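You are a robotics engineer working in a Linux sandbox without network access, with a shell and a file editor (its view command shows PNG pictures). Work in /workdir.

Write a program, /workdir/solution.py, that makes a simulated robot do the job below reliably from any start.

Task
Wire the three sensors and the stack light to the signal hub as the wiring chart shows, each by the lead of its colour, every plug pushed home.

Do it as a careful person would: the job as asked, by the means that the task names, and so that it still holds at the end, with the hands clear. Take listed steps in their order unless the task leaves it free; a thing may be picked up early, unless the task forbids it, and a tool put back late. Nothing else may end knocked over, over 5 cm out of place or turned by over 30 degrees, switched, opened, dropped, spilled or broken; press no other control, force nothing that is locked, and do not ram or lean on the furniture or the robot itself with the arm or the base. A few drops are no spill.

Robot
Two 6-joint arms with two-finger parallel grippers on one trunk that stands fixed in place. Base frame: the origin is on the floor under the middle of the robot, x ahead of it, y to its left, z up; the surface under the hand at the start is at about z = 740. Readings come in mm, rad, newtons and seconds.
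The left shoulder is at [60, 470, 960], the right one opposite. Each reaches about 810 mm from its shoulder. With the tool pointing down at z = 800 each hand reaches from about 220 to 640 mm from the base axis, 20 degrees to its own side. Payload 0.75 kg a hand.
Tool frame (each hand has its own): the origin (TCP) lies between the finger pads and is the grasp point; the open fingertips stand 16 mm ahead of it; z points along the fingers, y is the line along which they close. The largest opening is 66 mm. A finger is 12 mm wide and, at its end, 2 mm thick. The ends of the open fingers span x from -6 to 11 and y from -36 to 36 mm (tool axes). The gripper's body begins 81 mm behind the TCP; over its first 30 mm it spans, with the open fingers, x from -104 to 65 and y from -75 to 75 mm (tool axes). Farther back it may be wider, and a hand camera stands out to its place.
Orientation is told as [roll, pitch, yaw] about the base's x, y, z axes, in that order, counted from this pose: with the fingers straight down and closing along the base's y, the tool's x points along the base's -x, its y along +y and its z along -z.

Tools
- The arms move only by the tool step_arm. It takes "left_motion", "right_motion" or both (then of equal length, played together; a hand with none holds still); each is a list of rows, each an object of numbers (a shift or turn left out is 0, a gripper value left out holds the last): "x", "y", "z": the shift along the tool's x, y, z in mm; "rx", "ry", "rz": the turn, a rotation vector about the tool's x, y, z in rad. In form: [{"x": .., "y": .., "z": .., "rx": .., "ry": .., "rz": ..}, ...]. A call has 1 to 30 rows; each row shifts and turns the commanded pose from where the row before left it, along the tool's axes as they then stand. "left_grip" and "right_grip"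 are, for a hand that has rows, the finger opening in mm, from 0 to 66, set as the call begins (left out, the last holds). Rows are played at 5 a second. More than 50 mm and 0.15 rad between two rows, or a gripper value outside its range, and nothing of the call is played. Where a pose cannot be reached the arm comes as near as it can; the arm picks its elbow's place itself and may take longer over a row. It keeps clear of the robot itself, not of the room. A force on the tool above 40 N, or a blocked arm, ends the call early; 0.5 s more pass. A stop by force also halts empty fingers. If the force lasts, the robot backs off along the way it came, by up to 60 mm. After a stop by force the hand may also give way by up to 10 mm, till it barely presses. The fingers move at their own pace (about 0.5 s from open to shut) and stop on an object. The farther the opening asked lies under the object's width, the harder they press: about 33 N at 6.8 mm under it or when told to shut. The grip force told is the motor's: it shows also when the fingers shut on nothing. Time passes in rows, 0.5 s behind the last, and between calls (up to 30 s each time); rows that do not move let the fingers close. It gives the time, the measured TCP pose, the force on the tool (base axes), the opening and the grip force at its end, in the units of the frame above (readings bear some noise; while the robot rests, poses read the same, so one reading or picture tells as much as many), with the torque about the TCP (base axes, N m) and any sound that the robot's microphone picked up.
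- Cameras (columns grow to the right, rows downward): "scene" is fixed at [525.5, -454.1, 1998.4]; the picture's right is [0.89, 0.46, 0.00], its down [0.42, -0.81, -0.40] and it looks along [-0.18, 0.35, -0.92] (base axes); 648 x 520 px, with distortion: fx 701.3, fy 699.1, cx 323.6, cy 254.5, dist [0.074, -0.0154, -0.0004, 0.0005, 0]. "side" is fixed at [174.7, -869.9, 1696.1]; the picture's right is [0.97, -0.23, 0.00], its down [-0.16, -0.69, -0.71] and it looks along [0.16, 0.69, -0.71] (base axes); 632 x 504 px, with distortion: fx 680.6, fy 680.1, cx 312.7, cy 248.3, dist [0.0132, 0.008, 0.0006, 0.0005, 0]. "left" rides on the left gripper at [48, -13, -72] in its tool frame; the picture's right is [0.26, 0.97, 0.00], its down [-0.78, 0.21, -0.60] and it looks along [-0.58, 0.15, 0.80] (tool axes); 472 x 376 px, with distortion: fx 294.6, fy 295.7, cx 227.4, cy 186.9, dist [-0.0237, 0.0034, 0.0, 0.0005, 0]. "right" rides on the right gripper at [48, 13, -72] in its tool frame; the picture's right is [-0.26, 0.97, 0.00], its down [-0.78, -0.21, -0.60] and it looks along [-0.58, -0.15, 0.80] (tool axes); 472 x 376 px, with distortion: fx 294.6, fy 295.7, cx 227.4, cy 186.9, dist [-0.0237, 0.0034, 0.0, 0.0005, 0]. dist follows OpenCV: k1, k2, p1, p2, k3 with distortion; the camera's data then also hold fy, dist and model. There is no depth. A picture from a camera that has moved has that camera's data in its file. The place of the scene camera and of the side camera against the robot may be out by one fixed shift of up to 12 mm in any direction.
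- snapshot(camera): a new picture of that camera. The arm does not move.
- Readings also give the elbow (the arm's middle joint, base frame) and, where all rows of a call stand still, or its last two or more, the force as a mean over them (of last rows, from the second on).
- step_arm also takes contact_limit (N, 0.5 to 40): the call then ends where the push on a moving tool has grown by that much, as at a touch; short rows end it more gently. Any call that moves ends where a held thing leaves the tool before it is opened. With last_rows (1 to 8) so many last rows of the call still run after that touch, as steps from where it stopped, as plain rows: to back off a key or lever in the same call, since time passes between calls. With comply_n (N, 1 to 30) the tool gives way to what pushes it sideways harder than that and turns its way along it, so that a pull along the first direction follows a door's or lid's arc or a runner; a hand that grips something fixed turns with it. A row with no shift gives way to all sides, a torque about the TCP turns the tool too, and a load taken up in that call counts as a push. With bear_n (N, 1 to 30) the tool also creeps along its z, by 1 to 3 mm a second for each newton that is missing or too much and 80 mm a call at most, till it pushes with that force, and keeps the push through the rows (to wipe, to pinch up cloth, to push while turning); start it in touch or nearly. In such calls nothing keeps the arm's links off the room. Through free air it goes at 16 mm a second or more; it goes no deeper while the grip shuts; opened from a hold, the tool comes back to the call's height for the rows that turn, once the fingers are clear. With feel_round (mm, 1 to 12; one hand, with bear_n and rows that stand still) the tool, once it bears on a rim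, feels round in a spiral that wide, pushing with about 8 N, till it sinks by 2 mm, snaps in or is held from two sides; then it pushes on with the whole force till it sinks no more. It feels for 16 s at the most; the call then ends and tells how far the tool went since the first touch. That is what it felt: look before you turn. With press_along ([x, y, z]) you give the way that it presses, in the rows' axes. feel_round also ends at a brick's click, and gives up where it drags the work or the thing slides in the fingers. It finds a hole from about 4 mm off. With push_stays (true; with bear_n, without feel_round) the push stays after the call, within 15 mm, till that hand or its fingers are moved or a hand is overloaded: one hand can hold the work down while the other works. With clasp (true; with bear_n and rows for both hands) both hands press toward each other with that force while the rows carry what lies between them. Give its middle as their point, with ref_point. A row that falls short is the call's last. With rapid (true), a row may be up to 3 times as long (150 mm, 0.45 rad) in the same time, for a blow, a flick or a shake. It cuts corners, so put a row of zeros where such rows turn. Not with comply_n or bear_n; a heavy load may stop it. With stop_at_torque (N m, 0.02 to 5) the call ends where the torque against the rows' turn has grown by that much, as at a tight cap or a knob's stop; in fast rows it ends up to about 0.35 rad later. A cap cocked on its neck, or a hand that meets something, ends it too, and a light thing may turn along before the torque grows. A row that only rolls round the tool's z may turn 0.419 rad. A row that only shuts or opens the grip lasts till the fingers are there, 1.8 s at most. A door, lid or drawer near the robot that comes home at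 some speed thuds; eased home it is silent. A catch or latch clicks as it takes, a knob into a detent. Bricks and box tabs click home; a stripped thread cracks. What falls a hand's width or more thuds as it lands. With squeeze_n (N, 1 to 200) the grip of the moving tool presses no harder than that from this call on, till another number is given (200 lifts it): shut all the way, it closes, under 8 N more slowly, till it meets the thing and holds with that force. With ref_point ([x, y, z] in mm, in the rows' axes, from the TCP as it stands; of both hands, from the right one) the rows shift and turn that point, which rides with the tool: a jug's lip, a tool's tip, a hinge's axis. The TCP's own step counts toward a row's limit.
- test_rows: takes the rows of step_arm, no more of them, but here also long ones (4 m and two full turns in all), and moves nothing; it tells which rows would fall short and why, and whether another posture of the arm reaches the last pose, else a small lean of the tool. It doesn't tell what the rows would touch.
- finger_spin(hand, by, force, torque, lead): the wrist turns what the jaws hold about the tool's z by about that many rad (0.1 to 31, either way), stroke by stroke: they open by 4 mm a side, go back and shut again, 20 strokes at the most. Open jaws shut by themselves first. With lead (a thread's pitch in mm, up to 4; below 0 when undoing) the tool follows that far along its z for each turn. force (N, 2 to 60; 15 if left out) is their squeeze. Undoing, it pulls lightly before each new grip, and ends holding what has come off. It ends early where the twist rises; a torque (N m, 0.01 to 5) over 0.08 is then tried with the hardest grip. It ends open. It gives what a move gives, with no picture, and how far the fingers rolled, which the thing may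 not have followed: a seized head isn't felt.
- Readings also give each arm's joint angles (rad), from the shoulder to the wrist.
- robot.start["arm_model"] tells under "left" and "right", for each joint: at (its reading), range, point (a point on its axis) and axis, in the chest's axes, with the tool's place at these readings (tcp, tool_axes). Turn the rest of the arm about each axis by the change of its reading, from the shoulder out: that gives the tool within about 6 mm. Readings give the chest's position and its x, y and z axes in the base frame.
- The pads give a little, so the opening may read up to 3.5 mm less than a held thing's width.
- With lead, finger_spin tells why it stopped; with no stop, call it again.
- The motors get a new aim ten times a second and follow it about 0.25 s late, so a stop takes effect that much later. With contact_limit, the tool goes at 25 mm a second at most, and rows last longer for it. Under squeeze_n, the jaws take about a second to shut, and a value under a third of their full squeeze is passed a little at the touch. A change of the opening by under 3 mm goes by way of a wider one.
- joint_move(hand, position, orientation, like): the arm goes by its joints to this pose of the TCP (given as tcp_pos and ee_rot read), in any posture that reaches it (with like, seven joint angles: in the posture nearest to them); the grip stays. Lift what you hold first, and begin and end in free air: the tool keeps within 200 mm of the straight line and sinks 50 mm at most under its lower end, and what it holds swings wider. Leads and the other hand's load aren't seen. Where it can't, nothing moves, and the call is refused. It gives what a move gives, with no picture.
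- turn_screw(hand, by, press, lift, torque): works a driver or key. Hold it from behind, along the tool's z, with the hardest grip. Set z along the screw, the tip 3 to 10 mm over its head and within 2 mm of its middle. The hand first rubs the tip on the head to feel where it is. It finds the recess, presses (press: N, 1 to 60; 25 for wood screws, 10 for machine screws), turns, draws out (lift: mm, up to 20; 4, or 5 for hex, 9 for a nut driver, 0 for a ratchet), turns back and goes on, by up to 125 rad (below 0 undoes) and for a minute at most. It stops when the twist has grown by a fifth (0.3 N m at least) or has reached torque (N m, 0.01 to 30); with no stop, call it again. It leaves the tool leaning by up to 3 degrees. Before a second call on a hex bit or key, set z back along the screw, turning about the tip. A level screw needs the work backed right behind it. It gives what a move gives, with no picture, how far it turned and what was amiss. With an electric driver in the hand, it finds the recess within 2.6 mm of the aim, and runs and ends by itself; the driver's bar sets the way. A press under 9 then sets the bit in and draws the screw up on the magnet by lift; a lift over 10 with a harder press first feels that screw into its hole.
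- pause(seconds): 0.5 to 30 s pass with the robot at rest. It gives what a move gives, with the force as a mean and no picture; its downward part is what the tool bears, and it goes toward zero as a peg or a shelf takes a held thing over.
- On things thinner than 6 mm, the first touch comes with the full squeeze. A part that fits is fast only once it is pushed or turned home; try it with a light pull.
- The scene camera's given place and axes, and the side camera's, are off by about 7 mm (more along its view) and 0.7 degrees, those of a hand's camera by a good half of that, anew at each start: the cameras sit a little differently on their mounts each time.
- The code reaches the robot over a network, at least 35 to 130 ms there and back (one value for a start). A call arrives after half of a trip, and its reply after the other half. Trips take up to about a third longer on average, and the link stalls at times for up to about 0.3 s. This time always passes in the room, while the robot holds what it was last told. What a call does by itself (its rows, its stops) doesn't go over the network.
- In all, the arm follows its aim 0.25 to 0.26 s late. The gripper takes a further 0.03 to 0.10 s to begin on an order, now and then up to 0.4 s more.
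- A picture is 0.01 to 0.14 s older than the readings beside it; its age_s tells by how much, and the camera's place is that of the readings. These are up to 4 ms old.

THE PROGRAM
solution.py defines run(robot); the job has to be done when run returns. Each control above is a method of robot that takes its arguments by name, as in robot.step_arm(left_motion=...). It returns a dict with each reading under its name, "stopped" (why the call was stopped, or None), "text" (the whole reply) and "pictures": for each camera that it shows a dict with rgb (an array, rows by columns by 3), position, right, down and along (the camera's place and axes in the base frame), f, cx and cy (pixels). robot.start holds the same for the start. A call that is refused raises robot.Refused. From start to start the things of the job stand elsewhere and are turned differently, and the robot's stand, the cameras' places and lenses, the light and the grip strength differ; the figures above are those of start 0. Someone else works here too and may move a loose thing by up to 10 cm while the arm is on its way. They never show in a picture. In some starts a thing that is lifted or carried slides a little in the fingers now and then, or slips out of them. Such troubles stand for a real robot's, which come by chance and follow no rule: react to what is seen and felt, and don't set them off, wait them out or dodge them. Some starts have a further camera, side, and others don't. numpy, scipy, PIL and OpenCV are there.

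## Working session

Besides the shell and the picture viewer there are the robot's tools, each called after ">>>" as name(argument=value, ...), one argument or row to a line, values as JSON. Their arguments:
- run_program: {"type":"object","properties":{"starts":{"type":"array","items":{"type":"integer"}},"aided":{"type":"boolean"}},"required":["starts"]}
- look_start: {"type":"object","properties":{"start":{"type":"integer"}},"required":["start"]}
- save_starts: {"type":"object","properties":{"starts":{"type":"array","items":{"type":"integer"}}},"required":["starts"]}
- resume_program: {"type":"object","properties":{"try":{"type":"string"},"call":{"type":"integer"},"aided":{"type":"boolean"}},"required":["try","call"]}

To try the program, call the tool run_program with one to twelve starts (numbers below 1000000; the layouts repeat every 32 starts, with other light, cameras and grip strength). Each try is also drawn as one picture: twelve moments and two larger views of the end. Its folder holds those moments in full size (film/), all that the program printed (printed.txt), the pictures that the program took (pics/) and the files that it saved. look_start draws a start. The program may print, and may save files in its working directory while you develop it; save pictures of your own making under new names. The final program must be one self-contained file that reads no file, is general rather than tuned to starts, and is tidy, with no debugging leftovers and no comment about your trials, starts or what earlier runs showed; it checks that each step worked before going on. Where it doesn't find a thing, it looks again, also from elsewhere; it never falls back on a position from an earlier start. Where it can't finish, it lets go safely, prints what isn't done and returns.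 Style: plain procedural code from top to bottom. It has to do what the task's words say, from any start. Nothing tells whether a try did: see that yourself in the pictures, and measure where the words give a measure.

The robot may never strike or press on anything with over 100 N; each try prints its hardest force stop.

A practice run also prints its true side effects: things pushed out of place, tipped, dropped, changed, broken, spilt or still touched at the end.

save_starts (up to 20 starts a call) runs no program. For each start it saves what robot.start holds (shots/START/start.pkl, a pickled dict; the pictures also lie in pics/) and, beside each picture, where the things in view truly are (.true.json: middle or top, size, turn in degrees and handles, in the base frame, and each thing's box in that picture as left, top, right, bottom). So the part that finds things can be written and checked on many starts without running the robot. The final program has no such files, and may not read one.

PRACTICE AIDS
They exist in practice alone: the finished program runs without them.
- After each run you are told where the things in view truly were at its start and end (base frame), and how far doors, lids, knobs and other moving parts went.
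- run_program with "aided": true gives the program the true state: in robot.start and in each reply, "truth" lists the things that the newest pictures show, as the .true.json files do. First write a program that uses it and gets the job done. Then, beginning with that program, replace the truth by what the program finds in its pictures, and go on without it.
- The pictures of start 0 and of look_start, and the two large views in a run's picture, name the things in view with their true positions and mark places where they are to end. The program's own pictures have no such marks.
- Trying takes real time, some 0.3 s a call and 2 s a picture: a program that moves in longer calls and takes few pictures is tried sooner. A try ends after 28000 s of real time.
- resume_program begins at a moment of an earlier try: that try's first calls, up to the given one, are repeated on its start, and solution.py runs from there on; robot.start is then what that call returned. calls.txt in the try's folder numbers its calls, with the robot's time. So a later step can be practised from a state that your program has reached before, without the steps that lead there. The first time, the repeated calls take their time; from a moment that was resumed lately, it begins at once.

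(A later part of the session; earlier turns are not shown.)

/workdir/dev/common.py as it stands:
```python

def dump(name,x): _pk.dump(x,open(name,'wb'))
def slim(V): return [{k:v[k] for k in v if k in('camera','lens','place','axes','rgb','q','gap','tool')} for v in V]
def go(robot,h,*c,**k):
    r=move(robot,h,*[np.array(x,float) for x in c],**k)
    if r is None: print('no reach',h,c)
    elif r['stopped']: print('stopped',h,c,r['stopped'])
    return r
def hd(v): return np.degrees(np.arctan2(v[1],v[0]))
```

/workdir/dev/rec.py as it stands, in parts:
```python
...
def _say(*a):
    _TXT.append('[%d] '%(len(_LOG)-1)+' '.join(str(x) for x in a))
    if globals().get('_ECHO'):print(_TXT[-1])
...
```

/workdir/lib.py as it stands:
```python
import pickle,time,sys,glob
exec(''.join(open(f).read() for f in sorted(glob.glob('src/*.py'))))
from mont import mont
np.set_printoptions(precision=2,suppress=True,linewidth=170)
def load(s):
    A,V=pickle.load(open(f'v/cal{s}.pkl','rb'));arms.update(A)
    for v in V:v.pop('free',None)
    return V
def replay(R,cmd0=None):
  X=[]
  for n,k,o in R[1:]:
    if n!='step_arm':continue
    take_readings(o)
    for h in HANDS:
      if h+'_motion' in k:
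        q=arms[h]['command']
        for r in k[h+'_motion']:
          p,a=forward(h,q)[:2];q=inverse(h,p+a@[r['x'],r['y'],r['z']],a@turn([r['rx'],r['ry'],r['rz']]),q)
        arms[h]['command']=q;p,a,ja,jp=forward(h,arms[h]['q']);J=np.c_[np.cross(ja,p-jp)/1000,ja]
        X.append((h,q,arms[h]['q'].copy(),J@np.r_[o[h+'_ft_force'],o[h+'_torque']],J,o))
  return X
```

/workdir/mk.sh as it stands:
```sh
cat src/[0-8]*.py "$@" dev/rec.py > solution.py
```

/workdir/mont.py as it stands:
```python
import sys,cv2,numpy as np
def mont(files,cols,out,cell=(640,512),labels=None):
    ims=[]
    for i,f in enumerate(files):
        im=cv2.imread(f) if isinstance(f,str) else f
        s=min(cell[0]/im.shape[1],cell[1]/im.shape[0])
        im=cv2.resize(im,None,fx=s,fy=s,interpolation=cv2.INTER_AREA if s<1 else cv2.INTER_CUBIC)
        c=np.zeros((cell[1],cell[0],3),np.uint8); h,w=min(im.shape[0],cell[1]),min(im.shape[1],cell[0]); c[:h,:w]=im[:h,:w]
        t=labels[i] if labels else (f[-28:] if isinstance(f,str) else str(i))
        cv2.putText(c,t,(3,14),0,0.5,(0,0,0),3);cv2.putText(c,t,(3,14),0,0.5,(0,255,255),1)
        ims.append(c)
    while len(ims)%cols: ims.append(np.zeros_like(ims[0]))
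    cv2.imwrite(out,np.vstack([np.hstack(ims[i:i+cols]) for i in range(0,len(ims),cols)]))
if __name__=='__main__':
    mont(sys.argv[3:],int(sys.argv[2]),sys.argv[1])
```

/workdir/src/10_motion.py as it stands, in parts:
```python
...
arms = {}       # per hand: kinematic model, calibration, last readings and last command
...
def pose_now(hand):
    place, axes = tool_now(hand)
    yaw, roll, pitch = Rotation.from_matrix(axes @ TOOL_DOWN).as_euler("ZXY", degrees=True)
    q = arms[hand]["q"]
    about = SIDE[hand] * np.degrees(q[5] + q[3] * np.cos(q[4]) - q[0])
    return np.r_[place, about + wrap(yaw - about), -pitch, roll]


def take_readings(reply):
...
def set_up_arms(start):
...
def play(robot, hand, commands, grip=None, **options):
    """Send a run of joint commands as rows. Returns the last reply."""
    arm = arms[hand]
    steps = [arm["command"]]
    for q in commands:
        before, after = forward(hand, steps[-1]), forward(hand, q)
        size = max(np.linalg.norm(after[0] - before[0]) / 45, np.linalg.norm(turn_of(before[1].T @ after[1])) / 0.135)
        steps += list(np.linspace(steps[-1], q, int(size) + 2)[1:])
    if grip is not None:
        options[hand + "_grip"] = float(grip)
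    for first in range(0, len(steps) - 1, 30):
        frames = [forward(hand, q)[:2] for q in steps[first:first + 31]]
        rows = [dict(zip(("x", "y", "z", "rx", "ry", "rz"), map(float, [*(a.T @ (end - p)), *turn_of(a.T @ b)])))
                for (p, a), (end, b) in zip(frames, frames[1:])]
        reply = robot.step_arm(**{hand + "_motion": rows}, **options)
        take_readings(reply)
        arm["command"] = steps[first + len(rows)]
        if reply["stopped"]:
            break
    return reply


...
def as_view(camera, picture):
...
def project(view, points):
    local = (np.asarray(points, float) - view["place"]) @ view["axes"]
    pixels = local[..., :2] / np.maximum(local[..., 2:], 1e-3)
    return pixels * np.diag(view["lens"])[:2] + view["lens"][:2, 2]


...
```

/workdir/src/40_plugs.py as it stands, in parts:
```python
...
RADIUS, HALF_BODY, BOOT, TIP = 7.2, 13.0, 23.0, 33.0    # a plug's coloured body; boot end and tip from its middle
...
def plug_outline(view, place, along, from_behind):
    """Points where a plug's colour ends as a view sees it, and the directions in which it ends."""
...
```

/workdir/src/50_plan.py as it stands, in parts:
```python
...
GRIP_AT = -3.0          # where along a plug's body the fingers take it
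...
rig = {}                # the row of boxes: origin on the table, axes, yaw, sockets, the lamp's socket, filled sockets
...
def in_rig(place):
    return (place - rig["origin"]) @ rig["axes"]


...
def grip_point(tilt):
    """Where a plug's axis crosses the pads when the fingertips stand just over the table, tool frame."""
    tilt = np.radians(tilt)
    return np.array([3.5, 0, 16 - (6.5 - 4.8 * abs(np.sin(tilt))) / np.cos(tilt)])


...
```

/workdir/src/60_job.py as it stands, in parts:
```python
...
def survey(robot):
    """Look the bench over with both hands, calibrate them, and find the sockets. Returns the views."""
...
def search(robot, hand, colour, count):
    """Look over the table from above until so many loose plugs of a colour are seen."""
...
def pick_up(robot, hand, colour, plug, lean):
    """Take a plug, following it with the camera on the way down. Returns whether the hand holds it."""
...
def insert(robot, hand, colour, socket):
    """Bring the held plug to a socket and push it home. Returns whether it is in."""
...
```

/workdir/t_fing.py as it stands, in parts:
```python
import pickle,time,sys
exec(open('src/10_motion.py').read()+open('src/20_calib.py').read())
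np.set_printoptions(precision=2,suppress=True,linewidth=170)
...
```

```bash
cd /workdir && cat > t_lay.py <<'E'
import json,glob,numpy as np
for s in range(32):
    T=json.load(open(f'shots/{s}/pics/000_scene.true.json'))['things']
    P=[t for t in T if t['name'].endswith('plug')]
    P.sort(key=lambda t:-t['centre'][1])
    ch=[t for t in T if 'chart' in t['name']]
    print(s,' '.join('%s(%d,%d,%d)'%(t['name'][0],t['centre'][0],t['centre'][1],t['yaw']-90) for t in P), ch and ch[0]['centre'], ch and ch[0]['yaw'])
E
python t_lay.py; python - <<'E'
import sys; sys.path.insert(0,'/workdir')
from mont import mont
import cv2
ims=[cv2.imread(f'/workdir/shots/{s}/pics/000_scene.png')[60:500,120:640] for s in range(1,13)]
mont(ims,4,'/workdir/v/a.png',cell=(480,406),labels=[str(s) for s in range(1,13)])
E
```

```text
0 g(312,295,11) g(324,232,11) y(357,77,-14) y(341,15,-14) b(273,-65,26) b(301,-123,26) r(258,-254,20) r(280,-314,20) [677.0, 7.0, 873.0] -81.0
1 g(420,194,7) g(427,131,7) y(384,6,-31) y(352,-49,-31) b(296,-108,15) b(313,-170,15) r(298,-264,29) r(329,-320,29) [] []
2 g(431,244,-26) g(404,187,-26) y(362,58,-12) y(349,-5,-12) b(375,-113,12) b(388,-176,12) r(331,-240,33) r(366,-293,33) [] []
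3 g(348,280,1) g(349,217,1) y(324,31,23) y(349,-28,23) b(298,-95,16) b(315,-157,16) r(371,-216,-25) r(345,-274,-25) [729.0, 27.0, 873.0] -92.0
4 g(402,301,-23) g(378,242,-23) y(354,123,-38) y(315,73,-39) b(332,-3,37) b(367,-43,31) r(422,-269,-21) r(399,-328,-21) [] []
5 g(252,202,12) g(265,140,12) y(292,42,19) y(313,-19,19) b(273,-120,34) b(308,-173,34) r(239,-254,31) r(272,-309,31) [625.0, 62.0, 873.0] -82.0
6 g(370,235,-17) g(352,174,-17) y(328,114,-9) y(318,51,-9) b(360,-58,9) b(370,-121,9) r(248,-225,20) r(270,-285,20) [] []
7 g(297,394,-8) g(288,330,-8) y(334,186,-30) y(301,131,-30) b(279,11,-3) b(276,-53,-3) r(294,-187,-32) r(260,-241,-32) [695.0, 152.0, 873.0] -83.0
8 g(277,325,-36) g(240,273,-36) y(245,161,28) y(275,104,28) b(303,-72,-27) b(274,-129,-27) r(330,-223,-24) r(305,-282,-24) [658.0, -64.0, 873.0] -72.0
9 g(311,256,-23) g(286,198,-23) y(274,83,33) y(309,29,33) b(297,-71,-10) b(287,-134,-10) r(379,-268,-4) r(375,-332,-4) [735.0, -44.0, 873.0] -98.0
10 g(415,209,27) g(444,152,27) y(381,25,38) y(414,-26,34) b(305,-42,38) b(344,-93,37) r(291,-276,-9) r(282,-339,-9) [] []
11 g(390,205,-36) g(353,153,-36) y(338,29,37) y(376,-22,37) b(301,-101,-31) b(268,-156,-31) r(258,-266,-15) r(242,-327,-15) [654.0, -188.0, 873.0] -89.0
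12 g(346,225,-15) g(330,163,-15) y(343,115,-16) y(326,54,-16) b(253,-72,21) b(277,-131,21) r(385,-237,-27) r(357,-294,-27) [670.0, 61.0, 873.0] -88.0
13 g(296,332,20) g(318,272,20) y(299,57,-29) y(265,2,-29) b(204,-65,18) b(224,-125,19) r(261,-170,2) r(264,-234,2) [655.0, -69.0, 873.0] -84.0
14 g(425,180,-29) g(394,125,-29) y(382,-14,3) y(385,-77,3) b(380,-135,11) b(391,-197,11) r(389,-292,19) r(410,-353,19) [] []
15 g(297,395,2) g(299,331,2) y(265,194,-7) y(257,131,-7) b(268,1,1) b(269,-63,1) r(289,-134,-6) r(282,-198,-6) [678.0, -73.0, 873.0] -92.0
16 g(421,336,30) g(453,281,30) y(334,104,28) y(364,48,28) b(486,-63,-1) b(485,-126,-1) r(385,-170,30) r(417,-225,30) [] []
17 g(378,305,-29) g(347,249,-29) y(354,102,7) y(362,38,7) b(411,-33,6) b(418,-97,6) r(438,-201,-33) r(404,-255,-33) [721.0, 134.0, 873.0] -89.0
18 g(359,400,-2) g(357,336,-2) y(281,252,-24) y(262,185,-23) b(261,22,36) b(299,-30,37) r(387,-70,-4) r(383,-134,-4) [682.0, 59.0, 873.0] -100.0
19 g(320,268,33) g(354,214,33) y(219,147,27) y(248,90,27) b(278,-58,-21) b(256,-117,-21) r(316,-186,-14) r(300,-248,-14) [625.0, -137.0, 873.0] -97.0
20 g(430,259,-36) g(393,207,-36) y(411,128,3) y(414,64,3) b(401,-58,26) b(428,-116,26) r(404,-230,21) r(427,-289,21) [] []
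21 g(341,301,39) g(381,252,39) y(325,100,18) y(344,39,18) b(337,-88,-28) b(308,-145,-28) r(418,-178,0) r(417,-242,0) [] []
22 g(311,236,33) g(346,182,33) y(276,93,-15) y(260,31,-15) b(245,-177,1) b(246,-241,1) r(326,-282,18) r(347,-342,19) [657.0, -41.0, 873.0] -90.0
23 g(353,335,-24) g(326,278,-25) y(269,218,16) y(286,157,16) b(250,4,37) b(289,-47,37) r(344,-226,-31) r(310,-280,-31) [736.0, 86.0, 873.0] -86.0
24 g(352,338,-7) g(344,275,-7) y(303,148,-2) y(301,84,-2) b(365,-82,-15) b(349,-143,-15) r(343,-268,-24) r(317,-327,-24) [] []
25 g(305,305,-29) g(275,249,-29) y(305,156,-31) y(272,101,-31) b(312,-35,20) b(334,-95,20) r(367,-203,-8) r(359,-267,-8) [664.0, 47.0, 873.0] -88.0
26 g(232,267,5) g(238,204,5) y(299,102,-7) y(292,38,-7) b(294,-16,30) b(326,-71,30) r(337,-124,-12) r(324,-187,-12) [] []
27 g(261,297,11) g(273,234,11) y(276,52,-32) y(242,-2,-32) b(310,-90,-31) b(277,-145,-31) r(241,-209,25) r(267,-267,25) [638.0, -16.0, 873.0] -81.0
28 g(344,276,-12) g(331,213,-12) y(305,24,-26) y(277,-33,-26) b(278,-122,13) b(292,-184,13) r(348,-293,0) r(348,-357,0) [654.0, -3.0, 873.0] -86.0
29 g(416,336,11) g(428,273,11) y(425,144,15) y(442,82,15) b(299,-46,18) b(319,-107,18) r(359,-188,38) r(398,-238,38) [746.0, -117.0, 873.0] -106.0
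30 g(427,301,38) g(466,250,38) y(422,148,25) y(449,90,25) b(404,-100,-11) b(392,-162,-11) r(475,-271,-34) r(439,-324,-34) [] []
31 g(378,340,-24) g(352,282,-24) y(345,83,-1) y(344,19,-1) b(345,-79,6) b(352,-142,6) r(348,-272,15) r(365,-334,15) [] []
```

View /workdir/v/a.png

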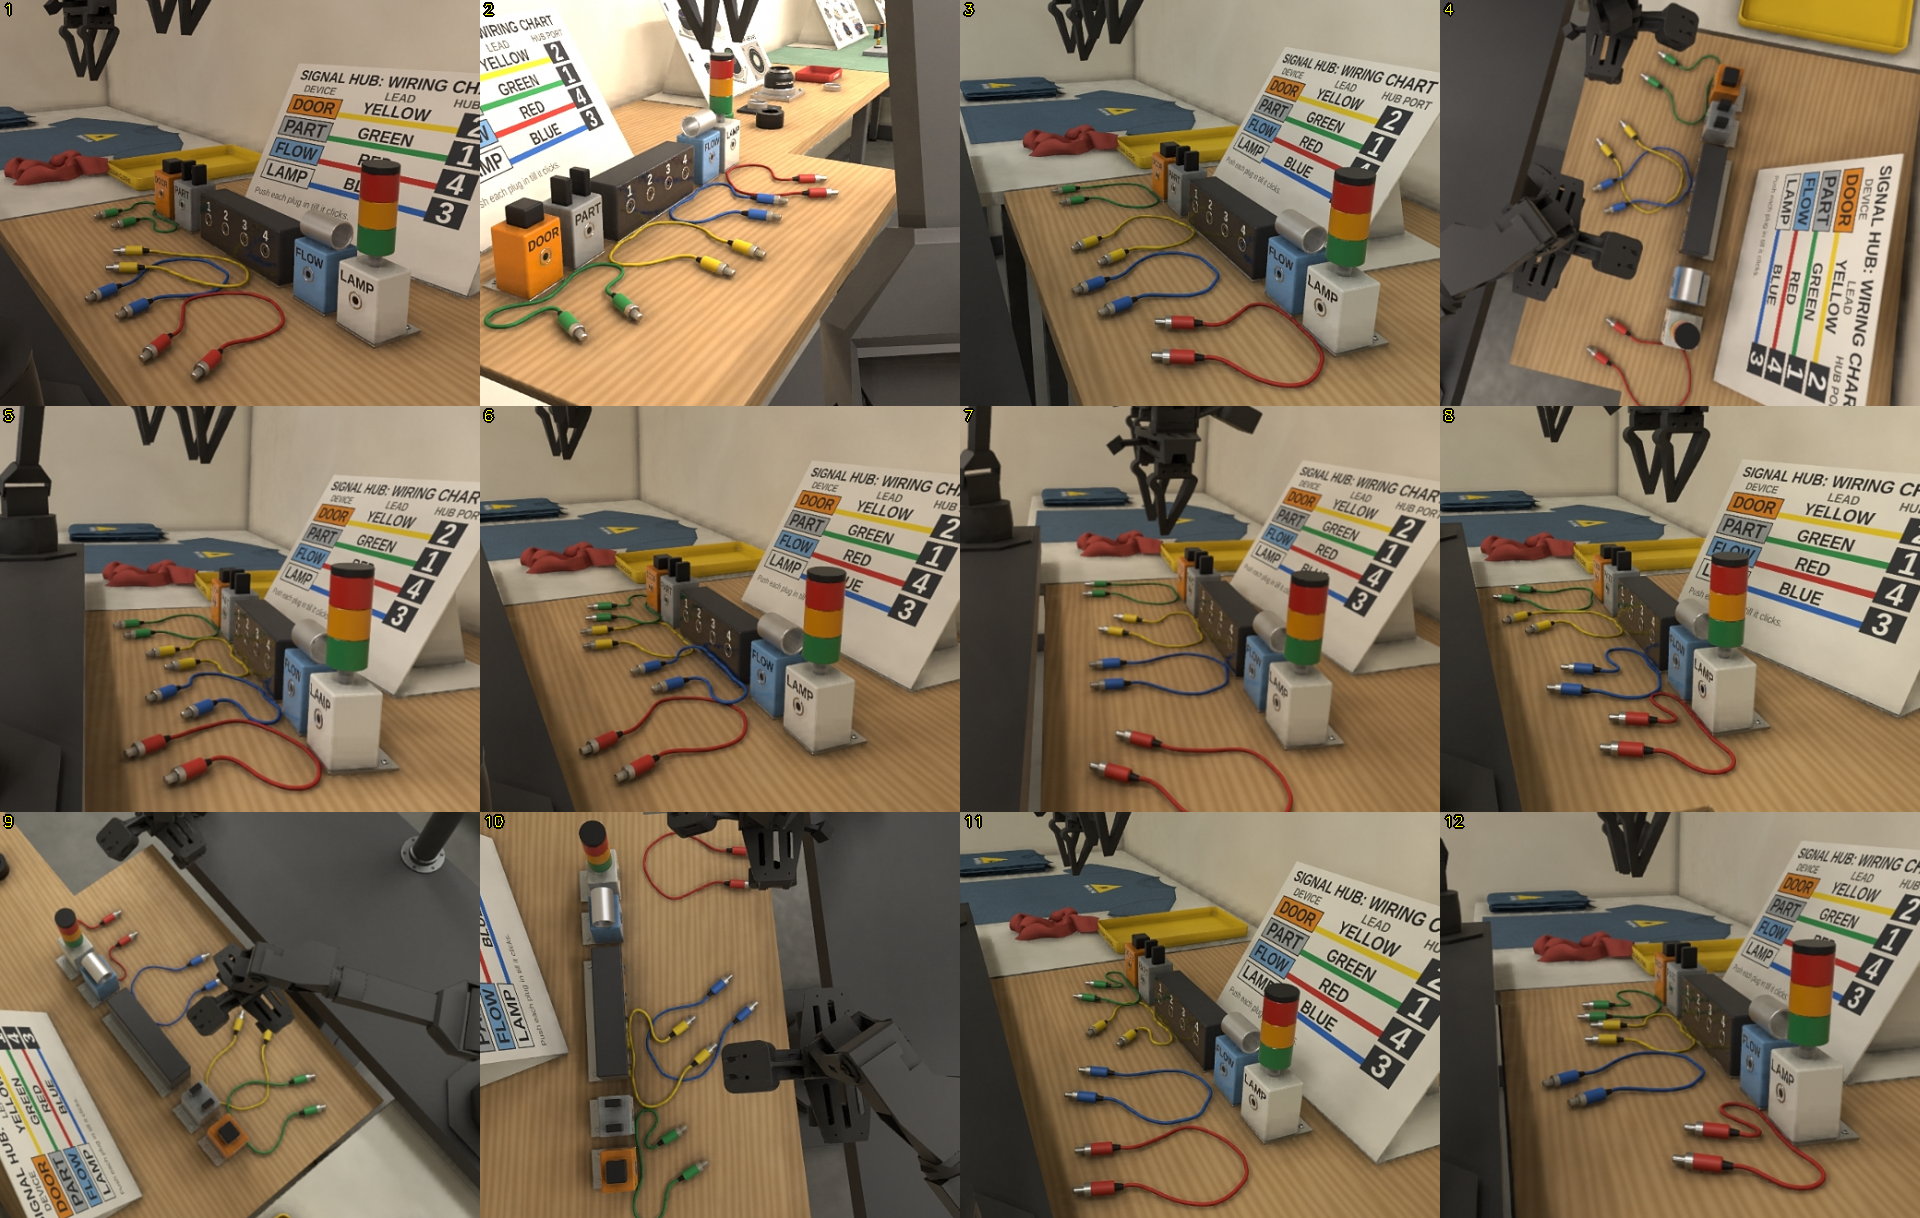

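```bash
cd /workdir && ls -l --time-style=full-iso runs/006_start*/film.png runs/006_start*/solution.py runs/007*/film.png runs/007*/solution.py | cut -c30-; grep -v "tip\|move \|travel" runs/011_start0/log.txt | cut -c1-200 | head -120; python - <<'E'
import pickle
R=pickle.load(open('/workdir/runs/011_start0/rec.pkl','rb'))
n=0
for i,(a,k,o) in enumerate(R):
    if o.get('stopped') and n<2: print(i,o['text'][:900]);n+=1
E
```

```text
199 1970-01-01 00:00:00.000000000 +0000 runs/006_start0/film.png
782 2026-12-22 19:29:24.521027877 +0000 runs/006_start0/solution.py
379 1970-01-01 00:00:00.000000000 +0000 runs/006_start1/film.png
782 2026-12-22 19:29:04.636292566 +0000 runs/006_start1/solution.py
643 1970-01-01 00:00:00.000000000 +0000 runs/006_start2/film.png
782 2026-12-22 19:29:25.288453210 +0000 runs/006_start2/solution.py
544 1970-01-01 00:00:00.000000000 +0000 runs/006_start3/film.png
782 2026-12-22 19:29:04.436973679 +0000 runs/006_start3/solution.py
841 1970-01-01 00:00:00.000000000 +0000 runs/006_start4/film.png
782 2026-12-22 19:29:05.017988525 +0000 runs/006_start4/solution.py
857 1970-01-01 00:00:00.000000000 +0000 runs/006_start5/film.png
782 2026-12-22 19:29:04.860919441 +0000 runs/006_start5/solution.py
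829 1970-01-01 00:00:00.000000000 +0000 runs/007_start0/film.png
475 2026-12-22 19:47:36.958260192 +0000 runs/007_start0/solution.py
399 1970-01-01 00:00:00.000000000 +0000 runs/007_start5/film.png
475 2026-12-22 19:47:37.089293888 +0000 runs/007_start5/solution.py
[55] calibrate 26 views -> {'left': 1519, 'right': 1410}
[55] find_row 26 views -> [[458.   3. 789.], 0.50, [0.89, 0.89, 0.70, 0.70, 0.71, 0.67, 0.90, 0.91]]
[89] calibrate 42 views -> {'left': 2267, 'right': 1982}
[97] search  left green 2 -> [<[-137.4  295.9    5.6] yaw -169 pitch 0 fit 0.98>, <[-125.1  233.1    5.4] yaw -169 pitch -0 fit 0.95>]
[97] plan_grasp left <[-137.4  295.9    5.6] yaw -169 pitch 0 fit 0.98> 2 -> 15
[97] plan_grasp left <[-125.1  233.1    5.4] yaw -169 pitch -0 fit 0.95> 2 -> 15
[97] plan_grasp left <[-137.4  295.9    5.6] yaw -169 pitch 0 fit 0.98> None -> 15
[97] plan_grasp left <[-125.1  233.1    5.4] yaw -169 pitch -0 fit 0.95> None -> 15
[106] held_plug  left green -> <[ 1.2  0.2 11.9] pitch 14.0>
[106] pick_up  left green <[-137.4  295.9    5.6] yaw -169 pitch 0 fit 0.98> 15 -> True
[109] held_plug  left green -> <[ 1.5  0.1 11.8] pitch 14.7>
[112] held_plug  left green -> <[ 1.9  0.1 11.2] pitch 15.4>
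[118]    !! None snap
[120] push_home  left [422.8  76.9 799.3   0.4  15.4   0. ] -> True
[122] insert  left green 2 -> True
[122] plug_in  green 2 2 -> True
[130] search  left green 1 -> [<[-100.2  108.5    6.4] yaw -15 pitch -1 fit 1.00>]
[130] plan_grasp left <[-100.2  108.5    6.4] yaw -15 pitch -1 fit 1.00> 1 -> 15
[130] plan_grasp left <[-100.2  108.5    6.4] yaw -15 pitch -1 fit 1.00> None -> 15
[138] held_plug  left green -> <[ 1.7  0.1 12.4] pitch 13.2>
[138] pick_up  left green <[-100.2  108.5    6.4] yaw -15 pitch -1 fit 1.00> 15 -> True
[140] held_plug  left green -> <[ 1.6  0.1 12.6] pitch 13.0>
[143] held_plug  left green -> <[ 1.8  0.1 12.4] pitch 13.4>
[149]    !! None snap
[151] push_home  left [421.8 166.7 800.    0.4  13.4   0. ] -> True
[153] insert  left green 1 -> True
[153] plug_in  green 1 1 -> True
[161] search  left yellow 2 -> [<[-92.5  74.6   6.7] yaw 168 pitch -0 fit 0.84>, <[-107.9   12.6    6.7] yaw 166 pitch 0 fit 0.96>]
[161] plan_grasp left <[-92.5  74.6   6.7] yaw 168 pitch -0 fit 0.84> 3 -> 10
[161] plan_grasp left <[-107.9   12.6    6.7] yaw 166 pitch 0 fit 0.96> 3 -> 15
[161] plan_grasp left <[-92.5  74.6   6.7] yaw 168 pitch -0 fit 0.84> None -> 10
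[161] plan_grasp left <[-107.9   12.6    6.7] yaw 166 pitch 0 fit 0.96> None -> 15
[170] held_plug  left yellow -> <[-4.6  0.3 15.3] pitch 2.4>
[170] pick_up  left yellow <[-92.5  74.6   6.7] yaw 168 pitch -0 fit 0.84> 10 -> True
[173] held_plug  left yellow -> <[-2.5  0.1 12.4] pitch 7.1>
[176] held_plug  left yellow -> <[-2.9  0.2 12.9] pitch 6.9>
[183]    !! None snap
[185] push_home  left [419.6  26.5 801.    0.4   6.9   0. ] -> True
[187] insert  left yellow 3 -> True
[187] plug_in  yellow 3 2 -> True
[195] search  left yellow 1 -> [<[-101.    10.5    6.3] yaw 161 pitch -1 fit 0.86>]
[195] plan_grasp left <[-101.    10.5    6.3] yaw 161 pitch -1 fit 0.86> 0 -> 10
[195] plan_grasp left <[-101.    10.5    6.3] yaw 161 pitch -1 fit 0.86> None -> 10
[204] held_plug  left yellow -> <[-1.9  0.4 14.9] pitch 4.3>
[204] pick_up  left yellow <[-101.    10.5    6.3] yaw 161 pitch -1 fit 0.86> 10 -> True
[205]    !! stopped in row 28 (left hand): the force on the tool passed its limit at 40 N (the readings are from after the stop); the commanded pose is now the measured one None
[205] insert  left yellow 0 -> False
[206]    !! None pop
[208] put_down  left -> None
[209]    !! stopped in row 2 (left hand): the arm was blocked (hand on the robot's body); the commanded pose is now the measured one None
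[210]    !! stopped in row 1 (left hand): the arm was blocked (hand on the robot's body); the commanded pose is now the measured one None
[214] search  left yellow 1 -> [<[-44.   33.4  21.5] yaw -63 pitch 10 fit 0.60>]
[214] plan_grasp left <[-44.   33.4  21.5] yaw -63 pitch 10 fit 0.60> 0 -> None
[214] plan_grasp left <[-44.   33.4  21.5] yaw -63 pitch 10 fit 0.60> None -> None
[222] search  left yellow 1 -> [<[ 154.3  -98.2 -108.3] yaw 110 pitch -49 fit 0.67>]
[222] plan_grasp left <[ 154.3  -98.2 -108.3] yaw 110 pitch -49 fit 0.67> 0 -> None
[222] plan_grasp left <[ 154.3  -98.2 -108.3] yaw 110 pitch -49 fit 0.67> None -> None
[233]    !! stopped in row 5 (left hand): the force on the tool passed its limit at 40 N (the readings are from after the stop); the commanded pose is now the measured one None
[238] search  left yellow 1 -> []
[250] search  left yellow 1 -> [<[-146.   105.1   14.6] yaw -58 pitch 26 fit 0.94>]
[250] plan_grasp left <[-146.   105.1   14.6] yaw -58 pitch 26 fit 0.94> 0 -> None
[250] plan_grasp left <[-146.   105.1   14.6] yaw -58 pitch 26 fit 0.94> None -> -6
[259] pick_up  left yellow <[-146.   105.1   14.6] yaw -58 pitch 26 fit 0.94> -6 -> False
[259] plug_in  yellow 0 1 -> False
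[260]    !! stopped in row 13 (left hand): the force on the tool passed its limit at 51 N (the readings are from after the stop); the commanded pose is now the measured one None
[261]    !! None pop, thud
[268] search  right red 2 -> [<[-191.6 -252.4    6.9] yaw -160 pitch 2 fit 1.00>, <[-169.4 -312.5    6.9] yaw -161 pitch 3 fit 0.99>]
[268] plan_grasp right <[-169.4 -312.5    6.9] yaw -161 pitch 3 fit 0.99> 5 -> 15
[268] plan_grasp right <[-191.6 -252.4    6.9] yaw -160 pitch 2 fit 1.00> 5 -> 15
[268] plan_grasp right <[-169.4 -312.5    6.9] yaw -161 pitch 3 fit 0.99> None -> 15
[268] plan_grasp right <[-191.6 -252.4    6.9] yaw -160 pitch 2 fit 1.00> None -> 15
[278] held_plug  right red -> <[-0.9 -0.6 12.5] pitch 12.7>
[278] pick_up  right red <[-169.4 -312.5    6.9] yaw -161 pitch 3 fit 0.99> 15 -> True
[281] held_plug  right red -> <[-2.6 -0.7 15.1] pitch 10.5>
[284] held_plug  right red -> <[-2.1 -0.7 14.4] pitch 11.0>
[292]    !! None snap
[294] push_home  right [419.8 -72.2 802.8   0.4  11.    0. ] -> True
[296] insert  right red 5 -> True
[296] plug_in  red 5 2 -> True
[304] search  right red 1 -> [<[-252.  -170.6    5.5] yaw -169 pitch 2 fit 1.00>]
[304] plan_grasp right <[-252.  -170.6    5.5] yaw -169 pitch 2 fit 1.00> 6 -> 15
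[304] plan_grasp right <[-252.  -170.6    5.5] yaw -169 pitch 2 fit 1.00> None -> 15
[313] held_plug  right red -> <[-4.7 -0.9 18.7] pitch 11.4>
[313] pick_up  right red <[-252.  -170.6    5.5] yaw -169 pitch 2 fit 1.00> 15 -> True
[316] held_plug  right red -> <[-6.7 -1.3 28.1] pitch 34.7>
[319] held_plug  right red -> <[-6.6 -1.3 27.7] pitch 34.8>
[330] push_home  right [ 404.4 -161.8  807.7    0.4   34.8    0. ] -> False
[332] held_plug  right red -> <[-7.3 -1.3 29.8] pitch 36.9>
[335] held_plug  right red -> <[-7.  -1.3 29.3] pitch 37.1>
[346] push_home  right [ 402.4 -161.9  807.9    0.4   37.1    0. ] -> False
[348] held_plug  right red -> <[-6.1 -1.1 28.6] pitch 40.2>
[351] held_plug  right red -> <[-5.4 -1.1 27.5] pitch 40.9>
[362] push_home  right [ 403.6 -162.3  808.1    0.4   40.9    0. ] -> False
[364] held_plug  right red -> <[-2.8 -0.7 24.5] pitch 45.3>
[367] held_plug  right red -> <[-3.  -0.8 24.9] pitch 44.9>
[378] push_home  right [ 405.9 -162.7  802.3    0.4   44.9    0. ] -> False
[380] held_plug  right red -> <[-4.2 -1.2 26.9] pitch 41.4>
[383] held_plug  right red -> <[-4.7 -1.2 27.8] pitch 41.3>
[394] push_home  right [ 403.7 -160.   806.6    0.4   41.3    0. ] -> False
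[396] held_plug  right red -> <[-3.3 -1.  26.2] pitch 44.9>
[399] held_plug  right red -> <[-2.  -0.9 24.2] pitch 45.3>
[410] push_home  right [ 406.9 -164.4  804.4    0.4   45.3    0. ] -> False
[411] insert  right red 6 -> False
[414] put_down  right -> None
[422] search  right red 1 -> [<[ -91.3 -127.5    7. ] yaw 135 pitch 1 fit 0.96>]
[422] plan_grasp right <[ -91.3 -127.5    7. ] yaw 135 pitch 1 fit 0.96> 6 -> 10
[422] plan_grasp right <[ -91.3 -127.5    7. ] yaw 135 pitch 1 fit 0.96> None -> 10
[431] held_plug  right red -> <[-1.6 -0.6 14.8] pitch 5.2>
[431] pick_up  right red <[ -91.3 -127.5    7. ] yaw 135 pitch 1 fit 0.96> 10 -> True
[433] held_plug  right red -> <[-2.6 -0.8 16.4] pitch 3.9>
[436] held_plug  right red -> <[-2.8 -0.8 16.7] pitch 3.6>
[447] push_home  right [ 421.8 -162.2  805.3    0.4    3.6    0. ] -> False
[449] held_plug  right red -> <[-3.5 -0.8 17.4] pitch 5.0>
[452] held_plug  right red -> <[-3.5 -0.9 17.6] pitch 5.0>
[463] push_home  right [ 420.5 -162.1  806.     0.4    5.     0. ] -> False
[465] held_plug  right red -> <[-3.7 -0.9 17.8] pitch 5.0>
[468] held_plug  right red -> <[-3.5 -0.9 17.5] pitch 5.3>
[479] push_home  right [ 420.5 -162.1  807.9    0.4    5.3    0. ] -> False
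[481] held_plug  right red -> <[-3.6 -0.9 17.8] pitch 6.4>
[484] held_plug  right red -> <[-3.6 -0.9 17.9] pitch 6.2>
205 t: 349.7
left_tcp_pos: [364.7, 164.2, 854.7]
left_ee_rot: [-0.014, -0.159, -0.709]
left_ft_force: [-0.1, -6.1, -5.1]
left_torque: [-0.2, 0.12, -0.12]
left_finger_gap: 13.6
left_grip_force: 33.3
left_joint angles: [0.787, 0.333, 0.0, 1.848, 0.002, 0.801, 0.075]
left_elbow: [169.9, 363.0, 1225.6]
right_tcp_pos: [197.7, -435.4, 1028.4]
right_ee_rot: [-0.016, -0.002, 0.0]
right_ft_force: [0.2, -0.5, 0.4]
right_torque: [-0.01, 0.02, -0.01]
right_finger_gap: 66.0
right_grip_force: 0.0
right_joint angles: [0.267, -0.737, 0.0, 2.288, -0.016, 1.593, 0.265]
right_elbow: [-90.8, -513.9, 1222.2]
left joints allow a turn about the tool's z of: [3.142, -2.967]
chest position: [0.2, -0.3, 959.9]
chest axes: [[1.0, 0.0, -0.0002], [0.0, 1.0, 0.0003], [0.0002, -0.0003, 1.0]]
stops so far: 1, the hardest at 40 N
stopped in row 28 (left hand): the force on the tool passed its limit at 40 N (the readings are
209 t: 359.6
left_tcp_pos: [237.0, 136.0, 792.6]
left_ee_rot: [-0.016, -0.19, -1.171]
left_ft_force: [-3.1, 7.4, 2.9]
left_torque: [-0.01, 0.05, -0.01]
left_finger_gap: 65.4
left_grip_force: 0.1
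left_joint angles: [1.065, 0.333, 0.0, 2.138, 0.079, 0.485, -0.175]
left_elbow: [132.8, 335.7, 1222.6]
right_tcp_pos: [197.7, -435.4, 1028.4]
right_ee_rot: [-0.016, -0.002, 0.0]
right_ft_force: [-0.2, 0.7, 1.0]
right_torque: [0.01, 0.02, 0.01]
right_finger_gap: 66.0
right_grip_force: 0.1
right_joint angles: [0.267, -0.737, 0.0, 2.288, -0.016, 1.593, 0.265]
right_elbow: [-90.8, -513.9, 1222.2]
left joints allow a turn about the tool's z of: [2.793, -3.142]
chest position: [-0.0, -0.1, 959.9]
chest axes: [[1.0, 0.0, 0.0], [0.0, 1.0, 0.0], [0.0, 0.0, 1.0]]
stops so far: 2, the hardest at 40 N
stopped in row 2 (left hand): the arm was blocked (hand on the robot's body); the commanded pose is now the meas
```

```bash
cd /workdir && python - <<'E'
s=open('src/10_motion.py').read()
s=s.replace('''        arm["command"] = steps[first + len(rows)]
        if reply["stopped"]:
            break
''','''        arm["command"] = arm["q"].copy() if reply["stopped"] else steps[first + len(rows)]
        if reply["stopped"]:
            break
''')
open('src/10_motion.py','w').write(s)
E
cat > dev/shot.py <<'E'

_SH=[]
def shot(robot,tag,colour='',cams=('side','scene')):
    T={}
    for c in cams:
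        r=robot.snapshot(camera=c);_SH.append((tag,c,r['pictures'][c]['rgb']))
        cv2.imwrite('shot_%02d_%s.png'%(len(_SH),c),r['pictures'][c]['rgb'][...,::-1])
        tr=r.get('truth',[]);tr=tr.get('things',tr) if isinstance(tr,dict) else tr
        for t in tr:
            if t['name'].endswith('plug') and t['name'].startswith(colour):T[tuple(t['centre'])]=t
    _say('SHOT',tag,len(_SH),*['%s%s y%s t%s'%(t['name'][0],in_rig(np.array(t['centre'])).round(),t['yaw'],t['tilt']) for t in T.values()])
E
cat > dev/e8.py <<'E'

_REPLAY=('/workdir/runs/011_start0/rec.pkl',106)
def run(robot):
    set_up_arms(robot.start)
    survey(robot)
    h='left'
    plugs = sorted(search(robot, h, 'green', 2), key=lambda plug: -plug["place"][1])
    pick_up(robot,h,'green',plugs[0],15)
    p=pose_now(h);z=rig['origin'][2]
    for up in (100,180,260,340,400):
        p[2]=z+up;go(robot,h,p);shot(robot,'up%d'%up,'green')
    for yaw in (-90,0):
        p[3]=yaw;go(robot,h,p);shot(robot,'yaw%d'%yaw,'green')
    for d,l,up in ((-60,250,300),(-60,250,220),(-60,200,150),(-60,130,100),(-60,75,55)):
        p[:3]=rig['origin']+rig['axes']@[d,l,up];go(robot,h,p);shot(robot,'at%s'%((d,l,up),),'green')
E
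sh mk.sh dev/common.py dev/shot.py dev/e8.py; sed -n 105,110p runs/011_start0/calls.txt | cut -c1-150
```

```text
105 200.7 s step_arm
106 200.9 s snapshot
107 207.7 s step_arm
108 208.5 s step_arm
109 208.7 s snapshot
110 210.2 s step_arm
```

>>> resume_program(
  try="011_start0",
  call=106,
  aided=true,
)

```text
start 0: the program ran to its end; ended at 259 s after 36 calls; force stops 0; side effects: green lead a is still touched; picture: runs/012_start0/film.png
truly, at the start (base frame, mm): yellow lead middle [426.0, 60.0, 743.0]; yellow plug middle [357.0, 77.0, 747.0], turned 76.0 degrees; yellow plug middle [341.0, 15.0, 747.0], turned 76.0 degrees; green lead middle [412.0, 253.0, 743.0]; green plug middle [312.0, 295.0, 747.0], turned 101.0 degrees; green plug middle [324.0, 232.0, 747.0], turned 101.0 degrees; red lead middle [372.0, -246.0, 743.0]; red plug middle [258.0, -254.0, 747.0], turned 110.0 degrees; red plug middle [280.0, -314.0, 747.0], turned 110.0 degrees; blue lead middle [390.0, -77.0, 743.0]; blue plug middle [273.0, -65.0, 747.0], turned 116.0 degrees; blue plug middle [301.0, -123.0, 747.0], turned 116.0 degrees; wiring chart middle [677.0, 7.0, 873.0], turned -81.0 degrees
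truly, at the end (base frame, mm): yellow lead middle [426.0, 60.0, 743.0]; yellow plug middle [357.0, 77.0, 748.0], turned 76.0 degrees; yellow plug middle [341.0, 15.0, 747.0], turned 76.0 degrees; green lead middle [251.0, 156.0, 755.0]; green plug middle [399.0, 77.0, 783.0], turned -91.0 degrees; green plug middle [232.0, 316.0, 752.0], turned 22.0 degrees; red lead middle [372.0, -246.0, 743.0]; red plug middle [258.0, -254.0, 747.0], turned 110.0 degrees; red plug middle [280.0, -314.0, 747.0], turned 110.0 degrees; blue lead middle [390.0, -77.0, 743.0]; blue plug middle [273.0, -65.0, 747.0], turned 116.0 degrees; blue plug middle [301.0, -123.0, 747.0], turned 116.0 degrees; wiring chart middle [677.0, 7.0, 873.0], turned -81.0 degrees; knurled clamp ring middle [505.0, -540.0, 756.0], turned 90.0 degrees
real 123 s {}
```

```bash
cd /workdir && grep "SHOT\|!!" runs/012_start0/log.txt | cut -c1-200; python - <<'E'
import sys; sys.path.insert(0,'/workdir')
from mont import mont
import cv2,glob
F=sorted(glob.glob('/workdir/runs/012_start0/shot_*side.png'))
im=cv2.imread(F[0]);print(im.shape)
mont([cv2.imread(f)[0:300,150:500] for f in F],4,'/workdir/v/a.png',cell=(490,420))
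E
```

```text
[109] SHOT up100 2 g[-144.  291.   86.] y101.0 t90 g[-131.  231.    5.] y101.0 t90
[112] SHOT up180 4 g[-142.  291.  166.] y101.0 t90 g[-137.  235.    5.] y125.0 t90
[115] SHOT up260 6 g[-141.  291.  249.] y101.0 t90 g[-122.  194.    5.] y146.0 t90 g[-117.  183.    5.] y170.0 t89
[118] SHOT up340 8 g[-142.  292.  327.] y101.0 t90 g[-46. 292.  22.] y-174.0 t33 g[-142.  292.  328.] y101.0 t90 g[-48. 287.  21.] y179.0 t36
[121] SHOT up400 10 g[-140.  290.  387.] y101.0 t90 g[-65. 319.  26.] y-89.0 t28 g[-59. 319.  26.] y-86.0 t28
[124] SHOT yaw-90 12 g[-136.  288.  389.] y179.0 t90 g[-132.  360.   27.] y-11.0 t25 g[-122.  375.   28.] y-7.0 t23
[127] SHOT yaw0 14 g[-130.  293.  388.] y-91.0 t90 g[-209.  290.   26.] y83.0 t26 g[-209.  295.   26.] y83.0 t25
[130] SHOT at(-60, 250, 300) 16 g[-51. 247. 289.] y-91.0 t90 g[-179.  297.    9.] y72.0 t73 g[-179.  301.    9.] y71.0 t73
[133] SHOT at(-60, 250, 220) 18 g[-52. 247. 209.] y-91.0 t90 g[-195.  292.    9.] y50.0 t73 g[-196.  293.    9.] y49.0 t73
[136] SHOT at(-60, 200, 150) 20 g[-56. 199. 135.] y-91.0 t90 g[-210.  307.    9.] y11.0 t73 g[-210.  308.    9.] y11.0 t73
[139] SHOT at(-60, 130, 100) 22 g[-55. 128.  84.] y-91.0 t89 g[-213.  310.    9.] y13.0 t74
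[142] SHOT at(-60, 75, 55) 24 g[-58.  75.  40.] y-91.0 t90 g[-221.  314.    9.] y21.0 t74 g[-223.  315.    9.] y22.0 t74
(504, 632, 3)
```

View /workdir/v/a.png

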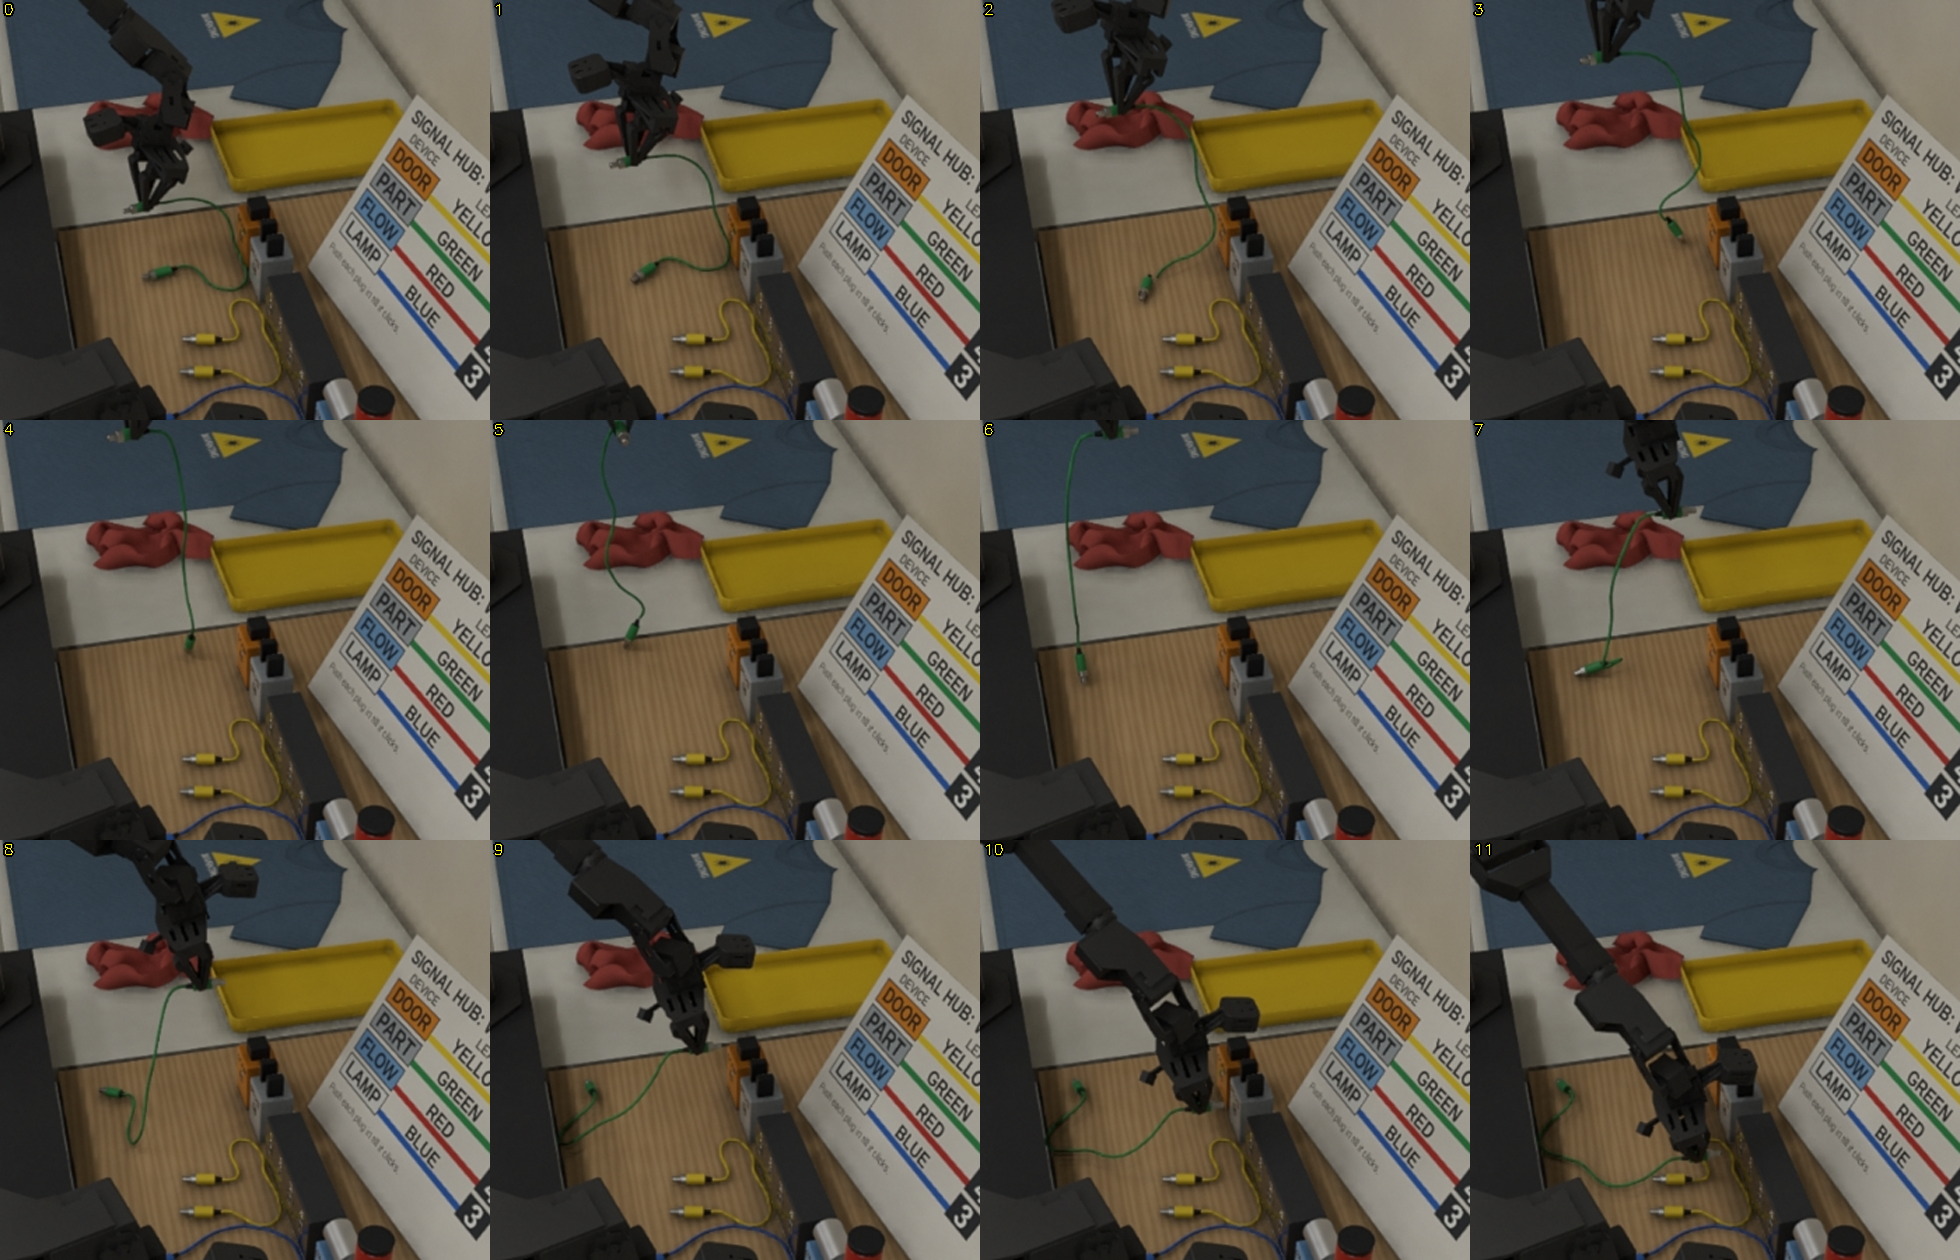

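```bash
cd /workdir && cat > t_ih.py <<'E'
from lib import *
A,G=pickle.load(open('runs/011_start0/state.pkl','rb'));arms.update(A);rig.update(G)
R=pickle.load(open('runs/011_start0/rec.pkl','rb'))
def view_at(i):
    o=R[i][2];c=R[i][1]['camera']
    j=i
    while R[j][0]!='step_arm':j-=1
    take_readings(R[j][2])
    p=dict(o['pictures'][c]);p['rgb']=cv2.imdecode(p['rgb'],1)
    return as_view(c,p)
def draw(v,pl,k=5,half=70,c0=None):
    c=project(v,pl['place']).astype(int) if c0 is None else c0
    im=cv2.resize(cv2.getRectSubPix(v['rgb'],(2*half,2*half),(float(c[0])-.5,float(c[1])-.5)),None,fx=k,fy=k,interpolation=cv2.INTER_CUBIC)[...,::-1].copy()
    behind=(v["place"]-pl['place'])@pl['along']<-22
    px,n=plug_outline(v,pl['place'],pl['along'],behind)
    for p in list(px)+[project(v,pl['place']+TIP*pl['along'])]:
        cv2.circle(im,tuple(((p-c+half+.5)*k).astype(int)),2,(255,0,255),-1)
    return im
if __name__=='__main__':
  ims=[]
  for i,col,lean in ((106,'green',15),(170,'yellow',10),(176,'yellow',10),(278,'red',15),(313,'red',15),(316,'red',15)):
    v=view_at(i);p,a=v['tool'];l=np.radians(lean);al=np.array([-np.cos(l),0,np.sin(l)])
    pl={'place':p+a@(grip_point(lean)-GRIP_AT*al),'along':a@al}
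    ims.append(draw(v,pl,4,80))
  mont(ims,3,'v/a.png',cell=(640,640))
E
python t_ih.py
```

```text
(no output)
```

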